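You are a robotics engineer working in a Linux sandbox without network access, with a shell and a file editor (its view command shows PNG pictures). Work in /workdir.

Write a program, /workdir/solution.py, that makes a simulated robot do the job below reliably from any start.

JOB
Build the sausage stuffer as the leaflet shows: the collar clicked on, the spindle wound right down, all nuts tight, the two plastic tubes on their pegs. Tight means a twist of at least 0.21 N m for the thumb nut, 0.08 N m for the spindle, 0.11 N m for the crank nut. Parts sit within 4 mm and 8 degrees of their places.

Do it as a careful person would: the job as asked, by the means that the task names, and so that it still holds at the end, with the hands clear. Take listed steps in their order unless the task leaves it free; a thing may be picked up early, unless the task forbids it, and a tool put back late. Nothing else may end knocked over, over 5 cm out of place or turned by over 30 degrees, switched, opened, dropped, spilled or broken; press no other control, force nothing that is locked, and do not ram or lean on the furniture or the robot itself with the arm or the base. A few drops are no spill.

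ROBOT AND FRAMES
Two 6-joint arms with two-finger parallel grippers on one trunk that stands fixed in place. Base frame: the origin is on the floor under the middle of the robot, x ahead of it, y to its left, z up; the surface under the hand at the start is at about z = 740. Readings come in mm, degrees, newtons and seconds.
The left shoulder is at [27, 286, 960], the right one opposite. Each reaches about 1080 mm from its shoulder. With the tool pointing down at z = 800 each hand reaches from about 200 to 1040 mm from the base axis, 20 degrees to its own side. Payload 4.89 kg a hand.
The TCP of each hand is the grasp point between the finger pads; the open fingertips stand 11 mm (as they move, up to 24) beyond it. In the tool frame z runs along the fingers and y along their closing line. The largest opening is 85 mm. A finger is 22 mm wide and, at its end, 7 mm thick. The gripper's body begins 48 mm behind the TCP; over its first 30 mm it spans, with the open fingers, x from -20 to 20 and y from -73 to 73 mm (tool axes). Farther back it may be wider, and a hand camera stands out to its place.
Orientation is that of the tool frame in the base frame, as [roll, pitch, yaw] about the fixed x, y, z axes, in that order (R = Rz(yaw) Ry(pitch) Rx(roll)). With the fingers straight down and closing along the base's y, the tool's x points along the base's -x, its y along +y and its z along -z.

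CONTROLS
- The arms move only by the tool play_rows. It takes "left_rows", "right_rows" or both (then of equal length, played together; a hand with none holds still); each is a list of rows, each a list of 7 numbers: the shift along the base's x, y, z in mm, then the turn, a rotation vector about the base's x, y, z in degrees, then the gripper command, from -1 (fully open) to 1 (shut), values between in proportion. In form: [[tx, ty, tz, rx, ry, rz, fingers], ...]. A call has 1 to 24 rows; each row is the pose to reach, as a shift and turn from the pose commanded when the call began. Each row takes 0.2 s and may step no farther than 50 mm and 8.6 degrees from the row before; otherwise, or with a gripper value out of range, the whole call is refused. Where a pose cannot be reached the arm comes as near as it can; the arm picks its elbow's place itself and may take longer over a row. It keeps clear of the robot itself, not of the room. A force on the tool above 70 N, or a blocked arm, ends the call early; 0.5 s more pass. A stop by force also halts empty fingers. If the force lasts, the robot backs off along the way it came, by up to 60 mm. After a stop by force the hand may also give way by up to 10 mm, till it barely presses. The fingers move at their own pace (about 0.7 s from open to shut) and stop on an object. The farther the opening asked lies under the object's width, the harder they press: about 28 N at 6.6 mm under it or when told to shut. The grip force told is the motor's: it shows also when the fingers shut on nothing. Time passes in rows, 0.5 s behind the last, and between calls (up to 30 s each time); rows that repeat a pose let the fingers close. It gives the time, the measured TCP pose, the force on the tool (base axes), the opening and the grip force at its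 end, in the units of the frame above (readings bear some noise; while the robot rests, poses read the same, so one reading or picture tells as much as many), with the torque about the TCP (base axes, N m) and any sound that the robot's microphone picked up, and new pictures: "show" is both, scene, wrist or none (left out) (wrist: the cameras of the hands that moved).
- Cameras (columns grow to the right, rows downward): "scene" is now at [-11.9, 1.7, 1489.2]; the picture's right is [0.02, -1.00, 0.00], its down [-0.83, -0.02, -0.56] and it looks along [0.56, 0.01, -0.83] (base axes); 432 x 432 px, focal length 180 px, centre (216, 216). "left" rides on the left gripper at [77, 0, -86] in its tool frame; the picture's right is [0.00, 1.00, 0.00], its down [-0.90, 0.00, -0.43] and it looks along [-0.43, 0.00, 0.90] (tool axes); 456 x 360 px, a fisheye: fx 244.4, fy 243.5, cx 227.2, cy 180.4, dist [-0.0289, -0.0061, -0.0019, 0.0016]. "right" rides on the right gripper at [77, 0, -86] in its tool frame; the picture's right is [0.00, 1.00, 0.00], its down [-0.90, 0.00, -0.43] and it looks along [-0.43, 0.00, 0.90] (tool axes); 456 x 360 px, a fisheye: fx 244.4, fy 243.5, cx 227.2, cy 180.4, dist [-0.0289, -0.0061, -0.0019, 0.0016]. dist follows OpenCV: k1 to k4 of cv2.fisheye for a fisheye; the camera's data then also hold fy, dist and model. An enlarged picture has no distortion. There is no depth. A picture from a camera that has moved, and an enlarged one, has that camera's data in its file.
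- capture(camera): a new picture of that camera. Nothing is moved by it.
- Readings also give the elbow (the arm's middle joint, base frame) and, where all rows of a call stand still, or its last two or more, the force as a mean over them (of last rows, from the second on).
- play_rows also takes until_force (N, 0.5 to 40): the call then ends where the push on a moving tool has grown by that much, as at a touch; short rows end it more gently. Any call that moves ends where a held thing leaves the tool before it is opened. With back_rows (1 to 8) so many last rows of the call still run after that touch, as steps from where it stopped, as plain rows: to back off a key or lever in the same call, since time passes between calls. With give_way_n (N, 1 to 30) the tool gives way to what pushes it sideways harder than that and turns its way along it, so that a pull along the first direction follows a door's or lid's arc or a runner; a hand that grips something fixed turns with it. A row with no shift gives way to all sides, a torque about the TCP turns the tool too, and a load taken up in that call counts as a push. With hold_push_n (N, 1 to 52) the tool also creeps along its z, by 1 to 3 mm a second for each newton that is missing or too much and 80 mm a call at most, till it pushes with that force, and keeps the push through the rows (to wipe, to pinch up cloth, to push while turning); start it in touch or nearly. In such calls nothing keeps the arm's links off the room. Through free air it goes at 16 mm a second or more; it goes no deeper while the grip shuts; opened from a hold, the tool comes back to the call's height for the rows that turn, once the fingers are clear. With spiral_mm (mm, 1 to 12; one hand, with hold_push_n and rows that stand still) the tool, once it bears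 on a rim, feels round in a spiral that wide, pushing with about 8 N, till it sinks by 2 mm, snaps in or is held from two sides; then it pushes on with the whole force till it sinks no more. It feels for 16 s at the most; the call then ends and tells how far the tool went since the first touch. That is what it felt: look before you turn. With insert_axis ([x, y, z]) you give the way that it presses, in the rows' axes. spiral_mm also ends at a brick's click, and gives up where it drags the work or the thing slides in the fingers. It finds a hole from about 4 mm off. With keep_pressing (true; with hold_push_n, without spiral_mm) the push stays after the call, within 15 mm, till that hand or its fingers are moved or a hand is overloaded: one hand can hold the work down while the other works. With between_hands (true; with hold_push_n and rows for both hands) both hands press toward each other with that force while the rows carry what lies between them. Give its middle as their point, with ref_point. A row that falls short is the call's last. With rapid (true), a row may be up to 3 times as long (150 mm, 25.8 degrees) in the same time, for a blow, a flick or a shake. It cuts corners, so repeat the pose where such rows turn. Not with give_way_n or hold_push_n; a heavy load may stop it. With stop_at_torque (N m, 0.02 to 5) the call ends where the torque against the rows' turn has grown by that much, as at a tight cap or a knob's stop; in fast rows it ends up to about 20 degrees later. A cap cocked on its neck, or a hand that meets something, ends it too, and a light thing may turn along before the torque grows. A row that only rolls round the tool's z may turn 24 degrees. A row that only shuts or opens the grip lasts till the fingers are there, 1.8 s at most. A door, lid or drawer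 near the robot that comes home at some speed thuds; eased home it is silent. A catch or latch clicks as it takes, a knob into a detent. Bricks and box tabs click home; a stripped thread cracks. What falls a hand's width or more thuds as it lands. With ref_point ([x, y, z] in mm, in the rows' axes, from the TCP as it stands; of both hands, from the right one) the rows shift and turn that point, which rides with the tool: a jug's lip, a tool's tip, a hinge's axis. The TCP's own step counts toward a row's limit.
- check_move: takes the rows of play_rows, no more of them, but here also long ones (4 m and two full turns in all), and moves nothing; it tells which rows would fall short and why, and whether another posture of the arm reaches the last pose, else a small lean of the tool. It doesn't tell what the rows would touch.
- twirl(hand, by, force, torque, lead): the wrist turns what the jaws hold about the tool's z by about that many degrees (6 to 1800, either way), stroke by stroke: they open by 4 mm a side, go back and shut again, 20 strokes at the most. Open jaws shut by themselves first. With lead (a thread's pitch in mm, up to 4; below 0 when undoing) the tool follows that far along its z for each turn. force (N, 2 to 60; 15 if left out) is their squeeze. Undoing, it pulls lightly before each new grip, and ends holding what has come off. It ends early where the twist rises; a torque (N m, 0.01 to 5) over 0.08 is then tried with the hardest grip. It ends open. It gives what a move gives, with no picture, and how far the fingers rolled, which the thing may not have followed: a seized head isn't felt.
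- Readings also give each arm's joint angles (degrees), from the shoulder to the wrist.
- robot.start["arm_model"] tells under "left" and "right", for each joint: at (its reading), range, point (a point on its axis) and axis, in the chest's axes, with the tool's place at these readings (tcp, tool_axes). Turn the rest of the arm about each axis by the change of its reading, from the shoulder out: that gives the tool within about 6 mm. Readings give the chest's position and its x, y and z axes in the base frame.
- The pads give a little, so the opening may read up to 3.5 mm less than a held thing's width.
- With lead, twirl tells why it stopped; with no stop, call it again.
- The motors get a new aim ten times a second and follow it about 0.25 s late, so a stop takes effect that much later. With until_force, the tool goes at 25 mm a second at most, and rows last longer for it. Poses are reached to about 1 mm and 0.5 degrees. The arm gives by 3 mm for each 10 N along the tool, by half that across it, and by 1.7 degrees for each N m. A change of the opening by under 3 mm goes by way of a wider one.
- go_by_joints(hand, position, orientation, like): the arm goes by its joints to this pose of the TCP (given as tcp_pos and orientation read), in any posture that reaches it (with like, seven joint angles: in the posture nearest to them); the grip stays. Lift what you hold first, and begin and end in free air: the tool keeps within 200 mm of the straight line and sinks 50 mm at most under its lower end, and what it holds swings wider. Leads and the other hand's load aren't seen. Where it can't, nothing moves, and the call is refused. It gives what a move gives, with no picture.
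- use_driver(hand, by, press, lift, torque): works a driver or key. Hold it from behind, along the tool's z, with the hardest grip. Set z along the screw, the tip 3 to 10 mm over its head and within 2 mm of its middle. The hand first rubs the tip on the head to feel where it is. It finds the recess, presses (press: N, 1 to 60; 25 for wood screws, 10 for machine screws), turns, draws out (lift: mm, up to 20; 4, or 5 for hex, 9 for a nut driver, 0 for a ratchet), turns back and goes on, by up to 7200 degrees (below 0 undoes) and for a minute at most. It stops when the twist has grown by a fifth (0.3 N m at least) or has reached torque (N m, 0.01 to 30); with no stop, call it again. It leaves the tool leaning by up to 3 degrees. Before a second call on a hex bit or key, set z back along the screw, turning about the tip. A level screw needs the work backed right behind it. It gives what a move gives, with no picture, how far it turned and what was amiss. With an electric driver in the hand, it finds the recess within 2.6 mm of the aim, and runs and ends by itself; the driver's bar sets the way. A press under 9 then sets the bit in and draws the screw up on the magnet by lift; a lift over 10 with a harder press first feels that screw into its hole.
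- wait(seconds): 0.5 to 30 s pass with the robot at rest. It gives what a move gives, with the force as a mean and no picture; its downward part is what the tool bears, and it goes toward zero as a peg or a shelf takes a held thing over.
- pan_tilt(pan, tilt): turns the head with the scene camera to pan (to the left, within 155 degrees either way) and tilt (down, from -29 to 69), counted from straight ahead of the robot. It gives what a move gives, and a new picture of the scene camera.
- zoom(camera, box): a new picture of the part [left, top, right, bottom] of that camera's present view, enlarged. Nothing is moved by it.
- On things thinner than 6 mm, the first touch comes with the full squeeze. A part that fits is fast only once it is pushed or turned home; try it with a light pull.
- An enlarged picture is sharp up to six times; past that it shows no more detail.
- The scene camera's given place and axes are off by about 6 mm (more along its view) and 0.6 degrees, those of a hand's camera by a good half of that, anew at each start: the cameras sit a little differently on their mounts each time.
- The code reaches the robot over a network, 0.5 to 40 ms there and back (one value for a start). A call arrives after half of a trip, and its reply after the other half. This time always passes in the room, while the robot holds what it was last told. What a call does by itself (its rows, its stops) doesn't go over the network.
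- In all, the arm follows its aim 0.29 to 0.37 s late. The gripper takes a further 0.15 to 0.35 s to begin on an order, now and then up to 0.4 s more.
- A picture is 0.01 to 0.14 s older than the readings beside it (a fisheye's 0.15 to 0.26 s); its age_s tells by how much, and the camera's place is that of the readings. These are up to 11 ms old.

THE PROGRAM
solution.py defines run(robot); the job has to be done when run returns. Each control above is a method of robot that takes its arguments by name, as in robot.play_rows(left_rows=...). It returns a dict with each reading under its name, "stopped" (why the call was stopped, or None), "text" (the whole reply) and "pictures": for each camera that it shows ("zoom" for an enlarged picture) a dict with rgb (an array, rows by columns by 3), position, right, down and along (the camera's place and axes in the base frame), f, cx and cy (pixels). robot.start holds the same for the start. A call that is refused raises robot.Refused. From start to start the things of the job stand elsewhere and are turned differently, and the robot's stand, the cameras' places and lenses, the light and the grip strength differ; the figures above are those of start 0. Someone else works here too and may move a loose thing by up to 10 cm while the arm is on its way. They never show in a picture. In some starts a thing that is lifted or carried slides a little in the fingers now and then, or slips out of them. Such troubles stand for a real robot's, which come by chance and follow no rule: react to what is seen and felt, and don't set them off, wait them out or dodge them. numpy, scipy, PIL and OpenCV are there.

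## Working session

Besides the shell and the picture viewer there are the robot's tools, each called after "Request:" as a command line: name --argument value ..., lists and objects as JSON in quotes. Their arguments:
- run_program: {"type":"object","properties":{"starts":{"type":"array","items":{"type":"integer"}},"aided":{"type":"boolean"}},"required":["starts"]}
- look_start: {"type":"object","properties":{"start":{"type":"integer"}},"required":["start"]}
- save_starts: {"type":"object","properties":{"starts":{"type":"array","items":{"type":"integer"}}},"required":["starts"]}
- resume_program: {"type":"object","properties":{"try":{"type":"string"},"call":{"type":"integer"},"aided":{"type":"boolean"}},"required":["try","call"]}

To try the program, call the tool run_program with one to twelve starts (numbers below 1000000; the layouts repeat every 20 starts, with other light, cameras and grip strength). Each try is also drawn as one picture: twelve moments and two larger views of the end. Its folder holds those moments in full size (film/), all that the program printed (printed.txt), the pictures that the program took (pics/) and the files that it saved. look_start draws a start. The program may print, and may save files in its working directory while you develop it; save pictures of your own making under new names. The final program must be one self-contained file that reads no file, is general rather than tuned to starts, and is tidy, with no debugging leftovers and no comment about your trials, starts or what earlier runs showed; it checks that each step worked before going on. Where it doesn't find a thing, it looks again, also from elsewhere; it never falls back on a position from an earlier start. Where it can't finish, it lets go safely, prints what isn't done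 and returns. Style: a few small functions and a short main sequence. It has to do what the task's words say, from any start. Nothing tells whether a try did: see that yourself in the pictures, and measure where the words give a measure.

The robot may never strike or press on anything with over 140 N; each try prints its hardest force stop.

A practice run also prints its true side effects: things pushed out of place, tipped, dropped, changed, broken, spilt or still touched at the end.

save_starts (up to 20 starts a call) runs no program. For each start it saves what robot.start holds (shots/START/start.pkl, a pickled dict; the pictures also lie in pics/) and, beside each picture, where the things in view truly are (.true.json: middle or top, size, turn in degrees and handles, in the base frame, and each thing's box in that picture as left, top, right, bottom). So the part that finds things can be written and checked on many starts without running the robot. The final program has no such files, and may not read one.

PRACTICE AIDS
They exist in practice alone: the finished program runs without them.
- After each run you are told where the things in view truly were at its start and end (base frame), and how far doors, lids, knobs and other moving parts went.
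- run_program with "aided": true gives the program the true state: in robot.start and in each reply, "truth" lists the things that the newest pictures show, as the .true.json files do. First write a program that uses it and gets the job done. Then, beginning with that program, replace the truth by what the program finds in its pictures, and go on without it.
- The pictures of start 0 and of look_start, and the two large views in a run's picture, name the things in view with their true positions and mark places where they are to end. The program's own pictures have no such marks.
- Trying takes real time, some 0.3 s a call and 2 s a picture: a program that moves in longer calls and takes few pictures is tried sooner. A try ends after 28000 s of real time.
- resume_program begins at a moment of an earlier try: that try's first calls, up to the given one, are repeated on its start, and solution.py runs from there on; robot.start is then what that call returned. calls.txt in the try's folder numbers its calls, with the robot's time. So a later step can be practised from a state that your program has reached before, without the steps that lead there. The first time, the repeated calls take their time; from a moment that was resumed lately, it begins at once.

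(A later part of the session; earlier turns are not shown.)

```bash
cd /workdir; cat src/a_geometry.py src/b_parts.py
```

```text
"""Builds the sausage stuffer of the leaflet.

Every part is known as a small solid model. The head camera finds the parts, the hand cameras
fit the models' edges to measure them on the table, in the fingers and in place, and each
grip and each insertion is chosen for its clearance and checked by touch and by sight.
"""
import dataclasses
import functools
import heapq
import itertools

import cv2
import numpy as np
from scipy.spatial.transform import Rotation

inv, norm = np.linalg.inv, np.linalg.norm


# ---------------------------------------------------------------- poses

def shift(x=0.0, y=0.0, z=0.0):
    pose = np.eye(4)
    pose[:3, 3] = x, y, z
    return pose


def pose_of(position, axes):
    pose = shift(*position)
    pose[:3, :3] = axes
    return pose


def turn(order, *degrees):
    angles = degrees if len(order) > 1 else degrees[0]
    return pose_of((0, 0, 0), Rotation.from_euler(order, angles, degrees=True).as_matrix())


def apply(pose, points):
    return np.asarray(points) @ pose[:3, :3].T + pose[:3, 3]


def unit(vectors):
    return vectors / (norm(vectors, axis=-1, keepdims=True) + 1e-12)


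def nudged(pose, step):
    """The pose shifted by step[:3] and turned about its origin by the rotation vector step[3:]."""
    return pose_of(pose[:3, 3] + step[:3], cv2.Rodrigues(np.radians(step[3:]))[0] @ pose[:3, :3])


def step_to(start, end):
    rotation = Rotation.from_matrix(end[:3, :3] @ start[:3, :3].T)
    return np.r_[end[:3, 3] - start[:3, 3], rotation.as_rotvec(degrees=True)]


def angle(a, b):
    return np.degrees(np.arccos(np.clip(unit(np.asarray(a, float)) @ unit(np.asarray(b, float)), -1, 1)))


def heading(vector):
    return np.degrees(np.arctan2(vector[1], vector[0]))


def best_first(options, *costs):
    """The options with their summed costs, cheapest first; a cost is asked only while the option may be the best."""
    heap = [(0.0, 0, k) for k in range(len(options))]
    while heap:
        total, asked, k = heapq.heappop(heap)
        if asked == len(costs):
            yield options[k], total
        elif (cost := costs[asked](options[k])) < np.inf:
            heapq.heappush(heap, (total + cost, asked + 1, k))


UP = np.array([0.0, 0.0, 1.0])
DOWN = turn("y", 180)


# ---------------------------------------------------------------- solids

def circle(radius, x=0.0, y=0.0, first=0, last=360):
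    angles = np.radians(np.linspace(first, last, int(abs(last - first) / 10) + 1))
    return [(x + radius * np.cos(a), y + radius * np.sin(a)) for a in angles]


def oblong(length, width, x=0.0, y=0.0, rounding=0.0):
    corners = enumerate(((1, 1), (-1, 1), (-1, -1), (1, -1)))
    return [point for k, (i, j) in corners
            for point in circle(rounding, x + i * (length / 2 - rounding), y + j * (width / 2 - rounding),
                                90 * k, 90 * k + 90)]


def trace(loop, spacing):
    """Evenly spaced points round a closed outline, and its direction at each."""
    closed = np.vstack([loop, loop[:1]])
    sides = np.diff(closed, axis=0)
    ends = np.r_[0, np.cumsum(norm(sides, axis=1))]
    count = max(int(ends[-1] / spacing), 8)
    along = (np.arange(count) + 0.5) * ends[-1] / count
    side = np.searchsorted(ends, along) - 1
    return closed[side] + unit(sides[side]) * (along - ends[side])[:, None], unit(sides[side])


def corners(loop):
    before, after = unit(loop - np.roll(loop, 1, 0)), unit(np.roll(loop, -1, 0) - loop)
    return loop[(before * after).sum(1) < 0.9]


def at_height(flat, z):
    return np.column_stack([flat, np.broadcast_to(z, len(flat))])


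class Solid:
    """A turned piece (one loop of r, z) or, with a span of z, a flat one (outline and holes in x, y)."""
    GRAIN = 4

    def __init__(self, colour, *loops, span=None, at=np.eye(4), spacing=2.0):
        loops = [np.array(loop, float) for loop in loops]
        self.loops = [loop[norm(loop - np.roll(loop, 1, 0), axis=1) > 1e-6] for loop in loops]
        self.colour, self.span, self.at, self.spacing = colour, span, at, spacing
        low, high = self.loops[0].min(0), self.loops[0].max(0)
        if span:
            self.box = np.array([[*low, span[0]], [*high, span[1]]])
        else:
            self.box = np.array([[-high[0], -high[0], low[1]], [high[0], high[0], high[1]]])
        self.origin = low - 1
        section = np.zeros(((high - low + 2) * self.GRAIN).astype(int)[::-1], np.uint8)
        cv2.fillPoly(section, [np.rint((loop - self.origin) * self.GRAIN).astype(int) for loop in self.loops], 1)
        self.section = cv2.erode(section, np.ones((5, 5), np.uint8)) > 0
        self.edges, self.tangents, self.skin = self._flat() if span else self._turned()

    def _flat(self):
        edges, tangents, skin = [], [], []
        levels = np.linspace(*self.span, int((self.span[1] - self.span[0]) / self.spacing) + 2)
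        for loop in self.loops:
            points, directions = trace(loop, self.spacing)
            edges += [at_height(points, z) for z in self.span]
            tangents += [at_height(directions, 0)] * 2
            skin += [at_height(points, z) for z in levels]
            for z in levels[1:-1]:
                edges.append(at_height(corners(loop), z))
                tangents.append(np.tile(UP, (len(edges[-1]), 1)))
        stride = int(self.spacing * self.GRAIN)
        face = np.argwhere(self.section[::stride, ::stride])[:, ::-1] * stride / self.GRAIN + self.origin
        return np.vstack(edges), np.vstack(tangents), np.vstack(skin + [at_height(face, z) for z in self.span])

    def _turned(self):
        def ring(r, z):
            angles = np.linspace(0, 2 * np.pi, int(2 * np.pi * r / self.spacing) + 6, endpoint=False)
            return at_height(r * np.column_stack([np.cos(angles), np.sin(angles)]), z)

        points, directions = trace(self.loops[0], self.spacing)
        wall = (np.abs(directions[:, 1]) > 0.3) & (points[:, 0] > 0)
        self.wall = points[wall], directions[wall]
        edges = np.vstack([ring(r, z) for r, z in corners(self.loops[0]) if r > 0])
        return edges, unit(np.cross(UP, edges)), np.vstack([ring(r, z) for r, z in points if r > 0])

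    def contour(self, eye):
        """Points and directions of the creases and, on a turned piece, of the outline seen from the eye."""
        points, tangents = [self.edges], [self.tangents]
        if not self.span:
            eye = apply(inv(self.at), eye)
            (r, z), (dr, dz) = self.wall[0].T, self.wall[1].T
            cosine = (r + (eye[2] - z) * dr / dz) / (np.hypot(*eye[:2]) + 1e-9)
            seen = np.abs(cosine) < 0.95
            for side in (1, -1):
                angles = np.arctan2(eye[1], eye[0]) + side * np.arccos(cosine[seen])
                outward = np.column_stack([np.cos(angles), np.sin(angles)])
                points.append(at_height(outward * r[seen, None], z[seen]))
                tangents.append(at_height(outward * dr[seen, None], dz[seen]))
        return apply(self.at, np.vstack(points)), np.vstack(tangents) @ self.at[:3, :3].T

    def hides(self, points, eye):
        """Which of the points this piece hides from the eye."""
        starts = apply(inv(self.at), points)
        rays = unit(apply(inv(self.at), eye) - starts) + 1e-9
        crossings = (self.box[:, None] + np.array([0.4, -0.4])[:, None, None] - starts) / rays
        near, far = np.maximum(crossings.min(0).max(1), 0.8), crossings.max(0).min(1)
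        hit = far > near
        if hit.any():
            fractions = np.linspace(0, 1, int((far - near)[hit].max() / 1.2) + 2)
            along = near[hit, None] + (far - near)[hit, None] * fractions
            x, y, z = starts[hit].T[:, :, None] + along * rays[hit].T[:, :, None]
            u, v = (x, y) if self.span else (np.maximum(np.hypot(x, y), 0.8), z)
            column = ((u - self.origin[0]) * self.GRAIN + 0.5).astype(int).clip(0, self.section.shape[1] - 1)
            row = ((v - self.origin[1]) * self.GRAIN + 0.5).astype(int).clip(0, self.section.shape[0] - 1)
            hit[hit] = self.section[row, column].any(1)
        return hit


class Model:
    """The shape of a thing, as a list of solids."""

    def __init__(self, *solids):
        self.solids = solids
        self.skin = np.vstack([apply(solid.at, solid.skin) for solid in solids])
        self.colours = np.concatenate([[solid.colour] * len(solid.skin) for solid in solids])
        self.middle = (self.skin.min(0) + self.skin.max(0)) / 2
        self.radius = norm(self.skin - self.middle, axis=1).max()

    def hides(self, pose, points, eye):
        points, eye = apply(inv(pose), points), apply(inv(pose), eye)
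        hidden = np.zeros(len(points), bool)
        in_line = norm(np.cross(unit(eye - points), self.middle - points), axis=1) < self.radius + 2
        for solid in self.solids:
            asked = in_line & ~hidden
            if asked.any():
                hidden[asked] = solid.hides(points[asked], eye)
        return hidden

    def contour(self, pose, eye):
        pieces = [solid.contour(apply(inv(pose), eye)) for solid in self.solids]
        points, tangents = (np.vstack(column) for column in zip(*pieces))
        return apply(pose, points), tangents @ pose[:3, :3].T


def rod(colour, *profile, **options):
    """A turned piece without a bore."""
    return Solid(colour, [(0, profile[0][1]), *profile, (0, profile[-1][1])], **options)


def sleeve(colour, inner, outer, bottom, top, **options):
    return Solid(colour, [(inner, bottom), (outer, bottom), (outer, top), (inner, top)], **options)


def block(colour, length, width, x, y, bottom, top, **options):
    return Solid(colour, oblong(length, width, x, y), span=(bottom, top), **options)


# ---------------------------------------------------------------- the things of the job

DECK = 16.0
ROD_Y = 74.0
SIDES = (1, -1)
SPOUTWARD = turn("y", -90)


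def tube(colour, radius):
    return Model(Solid(colour, [(11.3, 0), (17.8, 0), (17.8, 2.8), (13.8, 2.8), (13.8, 22.8), (radius, 32.8),
                                (radius, 84.7), (radius - 1.5, 84.7), (radius - 1.5, 32.8), (11.3, 22)]))


def guide(side):
    return [(x, side * y) for x, y in ((-63.9, 22.2), (-63.9, 33.7), (-51.4, 33.7), (-51.4, 22.2), (-54.8, 22.2),
                                       (-54.8, 30.6), (-60.5, 30.6), (-60.5, 22.2))]


def board(rails, *holders):
    return Model(Solid("wood", oblong(320, 278.5, rounding=8), span=(0, 8), spacing=4), *holders,
                 *(block("wood", length, 7, x, y + apart * side, 8, 16, spacing=3)
                   for length, x, y, apart in rails for side in SIDES))


BASE = Model(
    Solid("red", oblong(183, 195.1, rounding=14), span=(0.5, DECK), spacing=4),
    Solid("red", circle(51.05, first=-166.4, last=166.4) + circle(46, first=164.9, last=-164.9), span=(DECK, 32.2)),
    *(Solid("red", guide(side), span=(DECK, 36)) for side in SIDES),
    *(rod("red", (10.5, DECK), (10.5, 31.3), at=shift(-68, 73 * side)) for side in SIDES),
    *(rod("steel", (3.9, DECK), (3.9, 169.8), (3, 171.2), at=shift(0, ROD_Y * side)) for side in SIDES))
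BARREL = Model(Solid("steel", [(0, 0), (45, 0), (45, 84.7), (43, 84.7), (43, 2.5), (0, 2.5)], spacing=3),
               sleeve("steel", 8.9, 10.2, 44, 71.2, at=shift(z=17.7) @ SPOUTWARD))
STEEL_TUBE, WHITE_TUBE, BLACK_TUBE = tube("steel", 10), tube("white", 7.4), tube("black", 5.05)
FORK = Model(Solid("black", [(-29.4, 0), (-14.9, 0), (-14.9, 34.2), (14.9, 34.2), (14.9, 0), (29.4, 0), (29.4, 57.6),
                             (-29.4, 57.6)], span=(-1.85, 1.85), at=turn("xyz", 90, 0, 90)))
PISTON = Model(rod("white", (40.9, 0), (40.9, 7.4), (33, 7.4), (33, 15), (7.85, 15), (7.85, 90.5), (6.9, 91.6)))
SEAL = Model(sleeve("blue", 33.7, 41.2, 0, 7.8))
PLATE = Model(Solid("steel", [(9, 0), (38.6, 0), (38.6, 2.7), (13.85, 2.7), (13.85, 17.8), (9, 17.8)]))
COLLAR = Model(sleeve("black", 8.55, 13.3, 0, 13.6, spacing=1.5))
SPACER = Model(sleeve("steel", 4.75, 7.9, 0, 124.7))
BRIDGE = Model(Solid("red", oblong(29.8, 175.8), circle(9), *(circle(4.6, 0, ROD_Y * side) for side in SIDES),
                     span=(0, 11.7)),
               sleeve("brass", 7.9, 13.4, 1, 18.8))
WASHER = Model(sleeve("steel", 5.1, 10.5, 0, 2.9, spacing=1.2))
THUMB_NUT = Model(Solid("brass", [(4.75, 0), (7.6, 0), (7.6, 4.7), (14.7, 4.7), (14.7, 14.6), (4.75, 14.6)], spacing=1.5))
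SPINDLE = Model(rod("steel", (6.8, 0), (6.8, 61), (14.65, 61), (14.65, 75)),
                Solid("steel", oblong(9.6, 9.6), span=(75, 86.6), spacing=1),
                rod("steel", (2.75, 86.6), (2.75, 97.6), spacing=1.2))
CRANK = Model(Solid("red", circle(6.3, -7.5, 7, 86, 180) + circle(6.3, -7.5, -7, 180, 274) + circle(7, 62.5, -2.3, -86, 0)
                    + circle(7, 62.5, 2.3, 0, 86), oblong(11.6, 11.6), span=(0, 11.5), spacing=1.5),
              rod("black", (6.3, 11.5), (8.4, 23.2), (9.2, 41.6), (8.4, 43.7), (7, 45.2), at=shift(60.2)))
CRANK_NUT = Model(rod("black", (13, 0), (12.9, 13.6), (11.3, 15.8), spacing=1.5))
LEFT_BOARD = board([(92, -93.2, 73.8, 29.7), (73, 9.4, 73.8, 25.2)], block("wood", 7, 16, -118, -106, 8, 15),
                   *(block("wood", 9, 4, -49, -106 + 13.5 * side, 8, 12) for side in SIDES),
                   *(block("wood", 6, 12, 21 + 5.5 * side, y, 8, 20) for y in (-64, -108) for side in SIDES))
RIGHT_BOARD = board([(30, -19.8, 76.7, 27.5), (41, 50.8, 34.2, 44.9), (34, -23.5, -65.1, 25)],
                    *(rod("wood", (9.5, 8), (9.5, 24), at=shift(125.1, y)) for y in (-35.4, -105.2)),
                    *(rod("wood", (3.5, 8), (3.5, 24), at=shift(125.3, 76.7 + 27.5 * side)) for side in SIDES),
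                    sleeve("wood", 7.6, 13, 8, 32.8, at=shift(45.5, -105.5)))
LEAFLET = Model(Solid("white", oblong(424, 304, 0, 152), span=(-2, 0), at=turn("xyz", 60, 0, -90), spacing=6))
```

```bash
cd /workdir; cat src/c_vision.py
```

```text
# ---------------------------------------------------------------- measuring in pictures

def camera_pose(picture):
    axes = np.column_stack([picture["right"], picture["down"], picture["along"]])
    return pose_of(picture["position"], Rotation.from_matrix(axes).as_matrix())


class View:
    """An undistorted picture with its camera. `screens` are shapes that may stand in its way."""

    def __init__(self, picture, error=np.zeros(7), screens=()):
        self.picture, self.rgb, self.screens = picture, picture["rgb"], list(screens)
        self.centre = np.array([picture["cx"], picture["cy"]]) - 0.25
        self.correct(error)
        smooth = cv2.GaussianBlur(np.log(self.rgb.astype(np.float32) + 50), (0, 0), 0.8)
        self.slopes = [cv2.Sobel(smooth, cv2.CV_32F, *order, scale=1 / 8) for order in ((1, 0), (0, 1))]

    def correct(self, error):
        """Allows for the camera's error: a shift, a turn and a change of focal length in percent."""
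        self.pose = camera_pose(self.picture) @ nudged(np.eye(4), error[:6])
        self.eye, self.f = self.pose[:3, 3], self.picture["f"] * (1 + error[6] / 100)

    def project(self, points):
        local = (points - self.eye) @ self.pose[:3, :3]
        return self.centre + self.f * local[..., :2] / np.maximum(local[..., 2:], 1)

    def frames(self, pixels):
        return ((pixels > 3) & (pixels < np.array(self.rgb.shape[1::-1]) - 4)).all(-1)

    def shows(self, points, shapes):
        """Which points lie in the picture and are hidden by none of the (model, pose) shapes."""
        seen = self.frames(self.project(points))
        for model, pose in [*shapes, *self.screens]:
            if seen.any():
                seen[seen] = ~model.hides(pose, points[seen], self.eye)
        return seen

    def covered(self, shapes):
        """Which pixels the shapes cover."""
        covered = np.zeros(self.rgb.shape[:2], bool)
        for solid, pose in ((solid, pose) for model, pose in shapes for solid in model.solids):
            points = apply(pose @ solid.at, solid.skin)
            pixels = self.project(points)
            framed = self.frames(pixels)
            if framed.any():
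                dots = np.zeros(covered.shape, np.uint8)
                dots[tuple(np.rint(pixels[framed, ::-1]).astype(int).T)] = 1
                grain = solid.spacing * self.f / np.median(norm(points[framed] - self.eye, axis=1))
                covered |= cv2.dilate(dots, np.ones((2 * int(0.7 * grain) + 3,) * 2, np.uint8)) > 0
        return covered

    def normals(self, points, tangents):
        along = unit(self.project(points + 0.1 * tangents) - self.project(points))
        return np.stack([-along[..., 1], along[..., 0]], -1)

    def edge_strength(self, pixels, normals):
        """How strongly the picture changes across, and not along, lines with these normals."""
        gx, gy = (cv2.remap(slope, pixels.astype(np.float32), None, cv2.INTER_LINEAR) for slope in self.slopes)
        nx, ny = normals[:, None, None, 0], normals[:, None, None, 1]
        return np.maximum(norm(gx * nx + gy * ny, axis=-1) - norm(gy * nx - gx * ny, axis=-1), 0)

    def find_edges(self, points, tangents, reach):
        """For each point: the way that moves it across its edge, the way to the edge found (mm), and its weight."""
        pixels, normals = self.project(points), self.normals(points, tangents)
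        local = (points - self.eye) @ self.pose[:3, :3]
        scale = local[:, 2] / self.f
        reach = max(reach / scale.mean(), 1.2)
        offsets = np.arange(-int(2.2 * reach) - 2, int(2.2 * reach) + 3)
        strength = self.edge_strength(pixels[:, None] + offsets[:, None] * normals[:, None], normals)
        before, here, after = strength[:, :-2], strength[:, 1:-1], strength[:, 2:]
        merit = np.where((here > before) & (here >= after), here ** 2 / (here ** 2 + EDGE ** 2), 0)
        best = np.arange(len(points)), (merit * np.exp(-0.5 * (offsets[1:-1] / reach) ** 2)).argmax(1)
        fraction = 0.5 * (before - after)[best] / np.minimum((before - 2 * here + after)[best], -1e-9)
        gap = offsets[1:-1][best[1]] + fraction.clip(-0.5, 0.5)
        across = at_height(normals, -(normals * local[:, :2]).sum(1) / local[:, 2]) @ self.pose[:3, :3].T
        return across, gap * scale, merit[best] / (1 + (gap / reach) ** 2) ** 2


EDGE = 0.014
FREE = np.array([30, 30, 30, 30, 30, 30.0])
LEVEL = np.array([30, 30, 30, 0.01, 0.01, 30.0])


def visible_contour(model, pose, view, others=(), most=600):
    """The model's edge points that the view shows, in the model's own frame."""
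    points, tangents = model.contour(pose, view.eye)
    chosen = np.flatnonzero(view.frames(view.project(points)))
    chosen = chosen[::len(chosen) // (2 * most) + 1]
    chosen = chosen[view.shows(points[chosen], [(model, pose), *others])]
    return apply(inv(pose), points[chosen]), tangents[chosen] @ pose[:3, :3]


def visible_contours(model, pose, views, others=()):
    contours = [(view, *visible_contour(model, pose, view, others)) for view in views]
    return [contour for contour in contours if len(contour[1]) > 8]


def lever(points, across, pivot):
    """How a small shift (mm) and turn about the pivot (degrees) move the points across their edges."""
    return np.hstack([across, np.radians(np.cross(points - pivot, across))])


def fit(model, pose, views, others=(), slack=FREE, reaches=(3, 1.5, 0.8, 0.4), axes=np.eye(3)):
    """Moves a model onto the edges in the views; `slack` is how far it may stray along and about `axes`.

    Returns its pose and the share of its edges that were found.
    """
    start, support = pose, 0.0
    both = np.kron(np.eye(2), axes)
    stiffness = both @ np.diag(1 / slack ** 2) @ both.T
    for reach in reaches:
        contours = visible_contours(model, pose, views, others)
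        for _ in range(3 if contours else 0):
            matrix, pull, weights = stiffness.copy(), stiffness @ step_to(pose, start), []
            for view, points, tangents in contours:
                points = apply(pose, points)
                across, gap, weight = view.find_edges(points, tangents @ pose[:3, :3].T, reach)
                rows = lever(points, across, pose[:3, 3])
                matrix += rows.T * weight @ rows / reach ** 2
                pull += rows.T @ (weight * gap) / reach ** 2
                weights.append(weight)
            pose = nudged(pose, np.linalg.solve(matrix + 0.02 * np.eye(6) / reach ** 2, pull))
            support = np.concatenate(weights).mean()
    return pose, support


def calibrate(model, pose, views, slack=LEVEL):
    """Fits a thing's pose together with the error of the camera that took the views. Returns both."""
    start, error = pose, np.zeros(7)
    stiffness = 10 * np.diag(1 / np.r_[slack, 3, 3, 6, 0.4, 0.4, 0.4, 0.3] ** 2)
    for reach in (8, 5, 3, 2, 1, 0.7, 0.5):
        contours = visible_contours(model, pose, views)
        for _ in range(4):
            matrix, pull = stiffness.copy(), stiffness @ np.r_[step_to(pose, start), -error]
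            for view, points, tangents in contours:
                points = apply(pose, points)
                across, gap, weight = view.find_edges(points, tangents @ pose[:3, :3].T, reach)
                local, sideways = apply(inv(view.pose), points), across @ view.pose[:3, :3]
                rows = np.column_stack([lever(points, across, pose[:3, 3]), -lever(local, sideways, 0),
                                        (local * sideways)[:, :2].sum(1) / 100])
                matrix += rows.T * weight @ rows / reach ** 2
                pull += rows.T @ (weight * gap) / reach ** 2
            step = np.linalg.solve(matrix, pull)
            pose, error = nudged(pose, step[:6]), error + step[6:]
            for view in views:
                view.correct(error)
    return pose, error
```

```bash
cd /workdir; cat src/d_finding.py src/e_robot.py
```

```text
# ---------------------------------------------------------------- finding things

MATERIALS = {  # mean and spread of brightness, redness and yellowness, against the table's white
    "white": ((-0.1, 0.02, 0.03), (0.28, 0.05, 0.06)), "wood": ((-0.4, 0.2, 0.32), (0.25, 0.05, 0.07)),
    "red": ((-0.85, 0.75, 0.1), (0.4, 0.25, 0.13)), "brass": ((-0.6, 0.3, 0.75), (0.5, 0.15, 0.2)),
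    "blue": ((-0.75, -0.3, -0.35), (0.35, 0.14, 0.14)), "black": ((-1.35, 0.1, 0.12), (0.38, 0.12, 0.15)),
    "steel": ((-0.45, 0.07, 0.09), (0.45, 0.1, 0.14))}
DIRECTIONS = 8


def edge_clues(view):
    """For each direction, how much each pixel looks like a sharp edge that runs that way."""
    (gx, gy), edges = view.slopes, []
    for way in np.arange(DIRECTIONS) * np.pi / DIRECTIONS:
        nx, ny = np.float32([np.cos(way), np.sin(way)])
        across, along = (np.sqrt(cv2.transform(slope * slope, np.ones((1, 3))))
                         for slope in (gx * nx + gy * ny, gy * nx - gx * ny))
        strength = np.maximum(across - along, 0)
        sharp = np.maximum(strength - 0.9 * cv2.GaussianBlur(strength, (0, 0), 2), 0) ** 2
        edges.append(cv2.GaussianBlur(sharp / (sharp + SHARP ** 2), (0, 0), 0.9))
    return 4 * (np.array(edges) - 0.5 * np.mean(edges, 0) - 0.12)


def colour_clues(rgb, white, bare):
    """For each material, how much more each pixel looks like it than like its surroundings."""
    def tones(picture):
        r, g, b = np.log((picture + np.float32(8)) / np.float32(white + 8)).transpose(2, 0, 1)
        return (r + g + b) / 3, r - g, g - b

    def likeness(mean, spread):
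        return (1 + sum(((t - m) / s) ** 2 for t, m, s in zip(tone, mean, spread)) / 8) ** -5 / np.prod(spread)

    tone = tones(cv2.GaussianBlur(rgb, (0, 0), 0.7))
    around = cv2.resize(cv2.medianBlur(cv2.resize(rgb, None, fx=0.2, fy=0.2), 21), rgb.shape[1::-1])
    odds = {name: likeness(*material) for name, material in MATERIALS.items()}
    odds["steel"] = 0.7 * odds["steel"] + 0.25 * odds["white"] + 0.05 * odds["wood"]
    usual = (0.4 * likeness(tones(around), (0.25, 0.05, 0.06)) + 0.5 * np.where(bare, odds["white"], odds["wood"])
             + 0.04 * sum(odds.values()))
    return 0.5 * np.log(np.array(list(odds.values())) / usual).clip(-2, 2).astype("f")


SHARP = 0.007


class Clues:
    """What speaks for and against an edge of each direction, and for each material, in each pixel of a view."""

    def __init__(self, view, white, grounds=(), shapes=()):
        self.view = view
        self.maps = np.concatenate([edge_clues(view), colour_clues(view.rgb, white, ~view.covered(grounds))])
        self.maps[:, [0, -1]] = self.maps[:, :, [0, -1]] = 0
        self.explain([*view.screens, *shapes])
        for ground in grounds:
            self.explain_edges(*ground)

    def explain(self, shapes):
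        """Blanks what known things cover."""
        self.maps[:, self.view.covered(shapes)] = 0

    def explain_edges(self, model, pose):
        """Blanks the edges of a known thing on which others may stand."""
        points, tangents = visible_contour(model, pose, self.view, most=3000)
        points, tangents = apply(pose, points), tangents @ pose[:3, :3].T
        ends = np.rint(np.stack([self.view.project(points + way * tangents) for way in (-2, 2)], 1)).astype("i")
        directions = self.directions(points, tangents)
        for way, edges in enumerate(self.maps[:DIRECTIONS]):
            near = list(ends[(directions - way + 1) % DIRECTIONS < 3])
            edges[(cv2.polylines(np.zeros(edges.shape, np.uint8), near, False, 1, 3) > 0) & (edges > 0)] = 0

    def directions(self, points, tangents):
        normals = self.view.normals(points, tangents)
        return np.rint(np.arctan2(normals[:, 1], normals[:, 0]) / np.pi * DIRECTIONS).astype(int) % DIRECTIONS

    def rate(self, model, poses, count):
        """How well the model fits the picture at each of some poses that are much alike."""
        view, typical = self.view, poses[len(poses) // 2]
        sight = unit(apply(inv(typical), view.eye) - model.middle)
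        points, tangents, materials = sketch(model, tuple(np.rint(4 * sight)), count)
        directions = self.directions(apply(typical, points[:len(tangents)]), tangents @ typical[:3, :3].T)
        shares = np.bincount(directions)[directions] ** -0.6
        weights = np.r_[shares / shares.sum(), np.full(len(materials), 1 / len(materials))].astype("f")
        lens = np.array([[view.f, 0, view.centre[0] + 0.5], [0, view.f, view.centre[1] + 0.5], [0, 0, 1]])
        matrices = (lens @ inv(view.pose)[:3] @ poses).astype("f").transpose(1, 0, 2)
        u, v, depth = matrices @ at_height(points, 1).T.astype("f")
        height, width = self.maps.shape[1:]
        column, row = (u / depth).clip(0, width - 1).astype("i"), (v / depth).clip(0, height - 1).astype("i")
        return self.maps.take((np.r_[directions, materials] * height + row) * width + column) @ weights


@functools.cache
def sketch(model, sight, count):
    """Some edge points with their directions and some surface points with their materials, seen from one side."""
    sight = unit(np.array(sight))
    eye = model.middle + 500 * sight

    def spread_out(points):
        chosen = np.random.default_rng(0).permutation(len(points))[:600]
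        chosen = chosen[~model.hides(np.eye(4), points[chosen], eye)]
        cells = np.rint(np.cross(points[chosen], sight) / (1 + model.radius / 20))
        return chosen[np.sort(np.unique(cells, axis=0, return_index=True)[1])]

    points, tangents = model.contour(np.eye(4), eye)
    edge, skin = spread_out(points)[:count], spread_out(model.skin)[:count // 2]
    materials = [DIRECTIONS + list(MATERIALS).index(colour) for colour in model.colours[skin]]
    return np.vstack([points[edge], model.skin[skin]]), tangents[edge], materials


def rate(model, poses, clues, count=120):
    return sum(clue.rate(model, poses, count) for clue in clues) / len(clues)


def scan(model, attitudes, low, high, levels, clues, grain=4, count=8):
    """The best places between two corners for a model that stands on one of the levels in one of the attitudes."""
    found = []
    tiles = [np.array_split(np.arange(a, b, grain), int((b - a) / 170) + 1) for a, b in zip(low, high)]
    for attitude in attitudes:
        rest = shift(*-apply(attitude, model.middle)[:2], -apply(attitude, model.skin)[:, 2].min()) @ attitude
        for xs, ys in itertools.product(*tiles):
            places = np.stack(np.meshgrid(xs, ys, levels), -1).reshape(-1, 3)
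            poses = np.tile(rest, (len(places), 1, 1))
            poses[:, :3, 3] += places
            likely = np.sort(np.argsort(rate(model, poses, clues, 14))[-len(poses) // 25:])
            poses, places = poses[likely], places[likely]
            scores = rate(model, poses, clues)
            for _ in range(2):
                best = scores.argmax()
                found.append((scores[best], poses[best].copy()))
                scores[np.abs(places - places[best]).max(1) < 17] = -9
    kept = []
    for _, pose in sorted(found, key=lambda entry: -entry[0]):
        if len(kept) < count and all(np.abs(apply(pose - other, model.skin[::50])).max() > 15 for other in kept):
            kept.append(pose)
    return kept


def climb(model, pose, clues, slack=np.array([3, 3, 3, 10, 10, 10])):
    """Improves a pose by trying ever smaller changes. Returns its score and the pose."""
    random = np.random.default_rng(0)
    slack = slack * np.repeat([1, min(1, 25 / model.radius)], 3)
    for size in (1, 1, 1, 0.7, 0.7, 0.5, 0.3, 0.2):
        steps = size * slack * random.normal(size=(201, 6))
        steps[100] = 0
        poses = np.tile(pose, (len(steps), 1, 1))
        poses[:, :3, :3] = Rotation.from_rotvec(steps[:, 3:], degrees=True).as_matrix() @ pose[:3, :3]
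        poses[:, :3, 3] += steps[:, :3] + (pose - poses)[:, :3, :3] @ model.middle
        scores = rate(model, poses, clues)
        pose = poses[scores.argmax()]
    return scores.max(), pose


def best_turn(detail, pose, views, others, angles):
    """The pose turned about its z so that a small detail of the thing lies on the most edges."""
    def evidence(turned):
        return sum((view.find_edges(apply(turned, points), tangents @ turned[:3, :3].T, 1)[2] - 0.3).sum()
                   for view, points, tangents in visible_contours(detail, turned, views, others))

    return max((pose @ turn("z", a) for a in angles), key=evidence)


# ---------------------------------------------------------------- room to move

def fingertip(opening):
    """How far the fingertips stand beyond the TCP."""
    return np.sqrt(57 ** 2 - (opening / 2 - 5) ** 2) - 32.5


ACROSS = turn("xyz", 90, 0, 90)
WRIST = (block("black", 40, 84, 0, 0, -100, -48, spacing=4), rod("black", (38, -150), (38, -100), spacing=5),
         block("black", 24, 28, -43, 0, -122, -83, spacing=4))
HOUSING = Model(block("black", 60, 28, 65, 0, -112, -80, spacing=4))


@functools.cache
def gripper(opening):
    inner, tip = opening / 2, fingertip(opening)
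    pad = [(inner, tip), (inner + 7, tip), (inner + 7, tip - 38), (inner, tip - 38)]
    back = [(inner + 6, tip - 6), (inner + 13.5, tip - 9), (inner + 13.5, tip - 38), (inner + 6, tip - 38)]
    links = [(inner, tip - 38), (inner + 18, tip - 36), (inner + 30, tip - 45), (max(inner + 30, 62), -64),
             (68, -92), (12, -92), (12, -48)]
    return Model(*WRIST, *(Solid("black", np.multiply(outline, (side, 1)), span=(-half, half), at=ACROSS, spacing=fine)
                           for outline, half, fine in ((pad, 11, 2), (back, 7.5, 3), (links, 19.5, 4))
                           for side in SIDES))


class Terrain:
    """The height of the things on the table, in cells of 1 mm."""
    CORNER, SIZE = np.array([0, -1100]), (1300, 2200)

    def __init__(self, shapes, table):
        self.heights, self.grown = np.zeros(self.SIZE, np.uint16), {}
        self.table = table
        for model, pose in shapes:
            points = apply(pose, model.skin)
            np.maximum.at(self.heights, self.cells(points), (10 * (points[:, 2] - table)).clip(0).astype(np.uint16))

    def cells(self, points):
        return tuple(np.rint(points[:, :2] - self.CORNER).astype(int).clip(0, np.subtract(self.SIZE, 1)).T)

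    def room(self, points, margin):
        """How far the points could sink, with everything grown sideways by the margin."""
        if margin not in self.grown:
            kernel = cv2.getStructuringElement(cv2.MORPH_ELLIPSE if 2 < margin < 10 else cv2.MORPH_RECT,
                                               (2 * margin + 1,) * 2)
            self.grown[margin] = cv2.dilate(self.heights, kernel)
        return (points[:, 2] - self.table - self.grown[margin][self.cells(points)] / 10).min()


class Arm:
    """The joints of one arm."""
    SPARE = (10, 10, -1, 3, 10, 10, 6)
    BALL = 60 * unit(np.array([way for way in itertools.product((-1, 0, 1), repeat=3) if any(way)], float))

    def __init__(self, start, name):
        chain, chest = start["arm_model"][name], pose_of(start["chest position"], np.transpose(start["chest axes"]))
        self.rest, self.limits = np.array(chain["at"]), np.array(chain["range"])
        self.points, self.axes = apply(chest, chain["point"]), np.array(chain["axis"]) @ chest[:3, :3].T
        self.tool = chest @ pose_of(chain["tcp"], np.transpose(chain["tool_axes"]))
        self.shoulder = self.points[0]

    def forward(self, joints):
        """The tool's pose, and a point and the axis of each joint."""
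        carried, points, axes = np.eye(4), [], []
        for point, axis, change in zip(self.points, self.axes, joints - self.rest):
            points.append(apply(carried, point))
            axes.append(carried[:3, :3] @ axis)
            turned = cv2.Rodrigues(axis * np.radians(change))[0]
            carried = carried @ pose_of(point - turned @ point, turned)
        return carried @ self.tool, np.array(points), np.array(axes)

    def inverse(self, pose):
        """The joint angles for a pose, or None if it is not comfortably within reach."""
        joints = self.rest.copy()
        for _ in range(25):
            tool, points, axes = self.forward(joints)
            error = step_to(tool, pose)
            if norm(error) < 0.2:
                joints[6] = (joints[6] + 180) % 360 - 180
                spare = np.minimum(joints - self.limits[:, 0], self.limits[:, 1] - joints)
                return joints if (spare >= self.SPARE).all() and 25 < joints[5] < 155 else None
            jacobian = np.hstack([np.radians(np.cross(axes, tool[:3, 3] - points)), axes]).T
            step = np.linalg.lstsq(jacobian, error, rcond=None)[0]
            joints += step * min(1, 25 / np.abs(step[:6]).max())
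        return None

    def skin(self, joints):
        """Points round the forearm and the wrist."""
        points = self.forward(joints)[1][3:]
        middles = np.vstack([np.linspace(a, b, int(norm(b - a) / 40) + 2) for a, b in zip(points, points[1:])])
        return (middles[:, None] + self.BALL).reshape(-1, 3)


# ---------------------------------------------------------------- a hand

class Trouble(Exception):
    """Something did not go as planned."""


def between(start, end, pace=45.0, swing=8.0):
    """Poses that lead straight from one pose to another, in steps of at most `pace` mm and `swing` degrees."""
    step = step_to(start, end)
    count = int(max(norm(step[:3]) / pace, norm(step[3:]) / swing)) + 1
    return [nudged(start, step * k / count) for k in range(1, count + 1)]


class Hand:
    """One arm with its gripper and its camera."""
    SIGHT = turn("y", -10)

    def __init__(self, robot, name):
        self.robot, self.name, self.side = robot, name, 1 if name == "left" else -1
        self.arm, self.lens = Arm(robot.start, name), robot.start["pictures"][name]
        self.read(robot.start)
        self.mount, self.error = inv(self.pose) @ camera_pose(self.lens), np.zeros(7)
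        self.asked, self.load, self.grip, self.white = self.opening, None, None, None

    def read(self, reply):
        position, orientation, self.opening, self.force, self.joints = (
            np.array(reply[f"{self.name}_{key}"])[()]
            for key in ("tcp_pos", "orientation", "opening", "wrist_force", "joint angles"))
        self.pose = shift(*position) @ turn("xyz", *orientation)
        self.stopped, self.report = reply["stopped"], reply["text"]

    def rows(self, origin, poses):
        command = float(np.clip(1 - self.asked / 42.5, -1, 1))
        return {f"{self.name}_rows": [[*step_to(origin, pose).tolist(), command] for pose in poses]}

    def reaches(self, poses):
        """Whether the robot itself agrees that the arm can go through the poses."""
        some = poses[::-(len(poses) // 24 + 1)][::-1]
        try:
            return "fall short" not in self.robot.check_move(**self.rows(self.pose, some))["text"]
        except self.robot.Refused:
            return False

    def play(self, poses, **options):
        """Goes through the poses, and tells whether it got to the last."""
        origin = self.pose
        for first in range(0, len(poses), 24):
            batch = poses[first:first + 24]
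            self.read(self.robot.play_rows(**self.rows(origin, batch), **options))
            if self.load and abs(self.opening - self.grip.width) > 5:
                raise Trouble(f"the {self.load.name} has slipped out of the fingers")
            if self.stopped:
                return False
            if "hold_push_n" not in options and norm(step_to(self.pose, batch[-1])) > 8:
                raise Trouble(f"the {self.name} hand fell short of its aim")
            origin = batch[-1]
        return True

    def move(self, goal, pace=45.0, **options):
        return self.play(between(self.pose, goal, pace), **options)

    def slide(self, way, pace, **options):
        return self.move(shift(*way) @ self.pose, pace, **options)

    def press(self, way, force, rows=6, **options):
        self.play([self.pose] * rows, hold_push_n=force, insert_axis=unit(way).tolist(), **options)

    def roll(self, joint, **options):
        """Turns the tool about its own axis until the last joint reads so."""
        change = joint - self.joints[6]
        steps = np.linspace(0, change, int(abs(change) / 20) + 2)[1:]
        return self.play([self.pose @ turn("z", a) for a in steps], **options)

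    def twirl(self, **options):
        """Turns what the fingers hold, stroke by stroke. Returns how far, and whether it has become tight."""
        reply = self.robot.twirl(hand=self.name, **options)
        self.read(reply)
        self.asked = self.opening
        return float(reply["fingers rolled"]), "rose to the torque" in (self.stopped or "")

    def settle(self, goal, point=np.zeros(3), axis=None):
        """Corrects the pose until a point of the tool lies on the line through its goal along the axis."""
        axis = goal[:3, 2] if axis is None else axis
        for attempt in range(6):
            miss = apply(goal, point) - apply(self.pose, point)
            askew = norm(step_to(self.pose, goal)[3:]) > 0.45 + 0.1 * attempt
            if not askew and norm(np.cross(miss, axis)) < 0.4 + 0.05 * attempt and abs(miss @ axis) < 2:
                return
            self.follow(between(self.pose, goal if askew else shift(*miss) @ self.pose, 8))

    def follow(self, poses):
        if not self.play(poses):
            raise Trouble(f"the {self.name} hand was stopped: {self.stopped}")

    def fingers(self, opening):
        self.asked = opening
        self.play([self.pose] * 2)

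    def skin(self, pose):
        """Points on the gripper and on what it holds."""
        skins = [gripper(round(self.opening)).skin, HOUSING.skin]
        if self.load:
            skins.append(apply(self.load.in_hand, self.load.model.skin))
        return apply(pose, np.vstack(skins)[::5])

    def route(self, goal, terrain, *then):
        """Poses that lead up, across and down to the goal, clear of the terrain; None if there are none.

        The arm must also be able to go on through the poses `then`.
        """
        for height in min(self.pose[2, 3], goal[2, 3]) + np.arange(0, 400, 20):
            ends = [shift(z=max(height - pose[2, 3], 0)) @ pose for pose in (self.pose, goal)]
            if min(terrain.room(self.skin(pose), 20) for pose in ends) < 12:
                continue
            first, last = (self.arm.inverse(pose) for pose in ends)
            if last is None:
                return None
            first = self.joints if first is None else first
            postures = np.linspace(first, last, int(np.abs(last - first).max() / 1.5) + 2)
            across = [self.arm.forward(joints)[0] for joints in postures]
            if all(terrain.room(np.vstack([self.skin(pose), self.arm.skin(joints)]), 20) > 11
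                   for pose, joints in zip(across[::2], postures[::2])):
                route = [*between(self.pose, ends[0]), *thinned(across), *between(ends[1], goal)]
                return [*route, goal, goal] if self.reaches([*route, *then]) else None
        return None

    def travel(self, goal, terrain):
        route = self.route(goal, terrain)
        if route is None:
            raise Trouble(f"the {self.name} hand finds no way")
        self.follow(route)

    def vantage(self, point, distance, bearing, tilt):
        """The pose from which the camera sees the point past the fingers, looking along the bearing."""
        axes = turn("z", bearing) @ turn("y", -tilt) @ DOWN @ inv(self.SIGHT)
        return shift(*point) @ axes @ shift(*(-self.mount[:3, 3] - distance * self.SIGHT[:3, 2]))

    def view(self, point, radius):
        """An enlarged picture of what lies within the radius of the point."""
        lens, local = self.lens, apply(inv(self.pose @ self.mount), point)
        off_axis = np.radians(angle(local, UP))
        bent = off_axis * np.polyval([*lens["dist"][::-1], 1], off_axis ** 2)
        size = np.array(lens["rgb"].shape[1::-1])
        half = np.clip(lens["f"] * np.arctan(radius / norm(local)), size[0] / 12, size[1] / 2)
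        middle = np.clip([lens["cx"], lens["cy"]] + lens["f"] * bent * unit(local[:2]), half, size - half)
        picture = self.robot.zoom(camera=self.name, box=[*(middle - half), *(middle + half)])["pictures"]["zoom"]
        return View(picture, self.error, [(gripper(round(self.opening)), self.pose)])


def thinned(poses):
    """As few of the poses as keep each step within what a row may take."""
    kept = poses[:1]
    for pose, following in zip(poses[1:], poses[2:]):
        if len(between(kept[-1], following)) > 1:
            kept.append(pose)
    return kept + poses[-1:]
```

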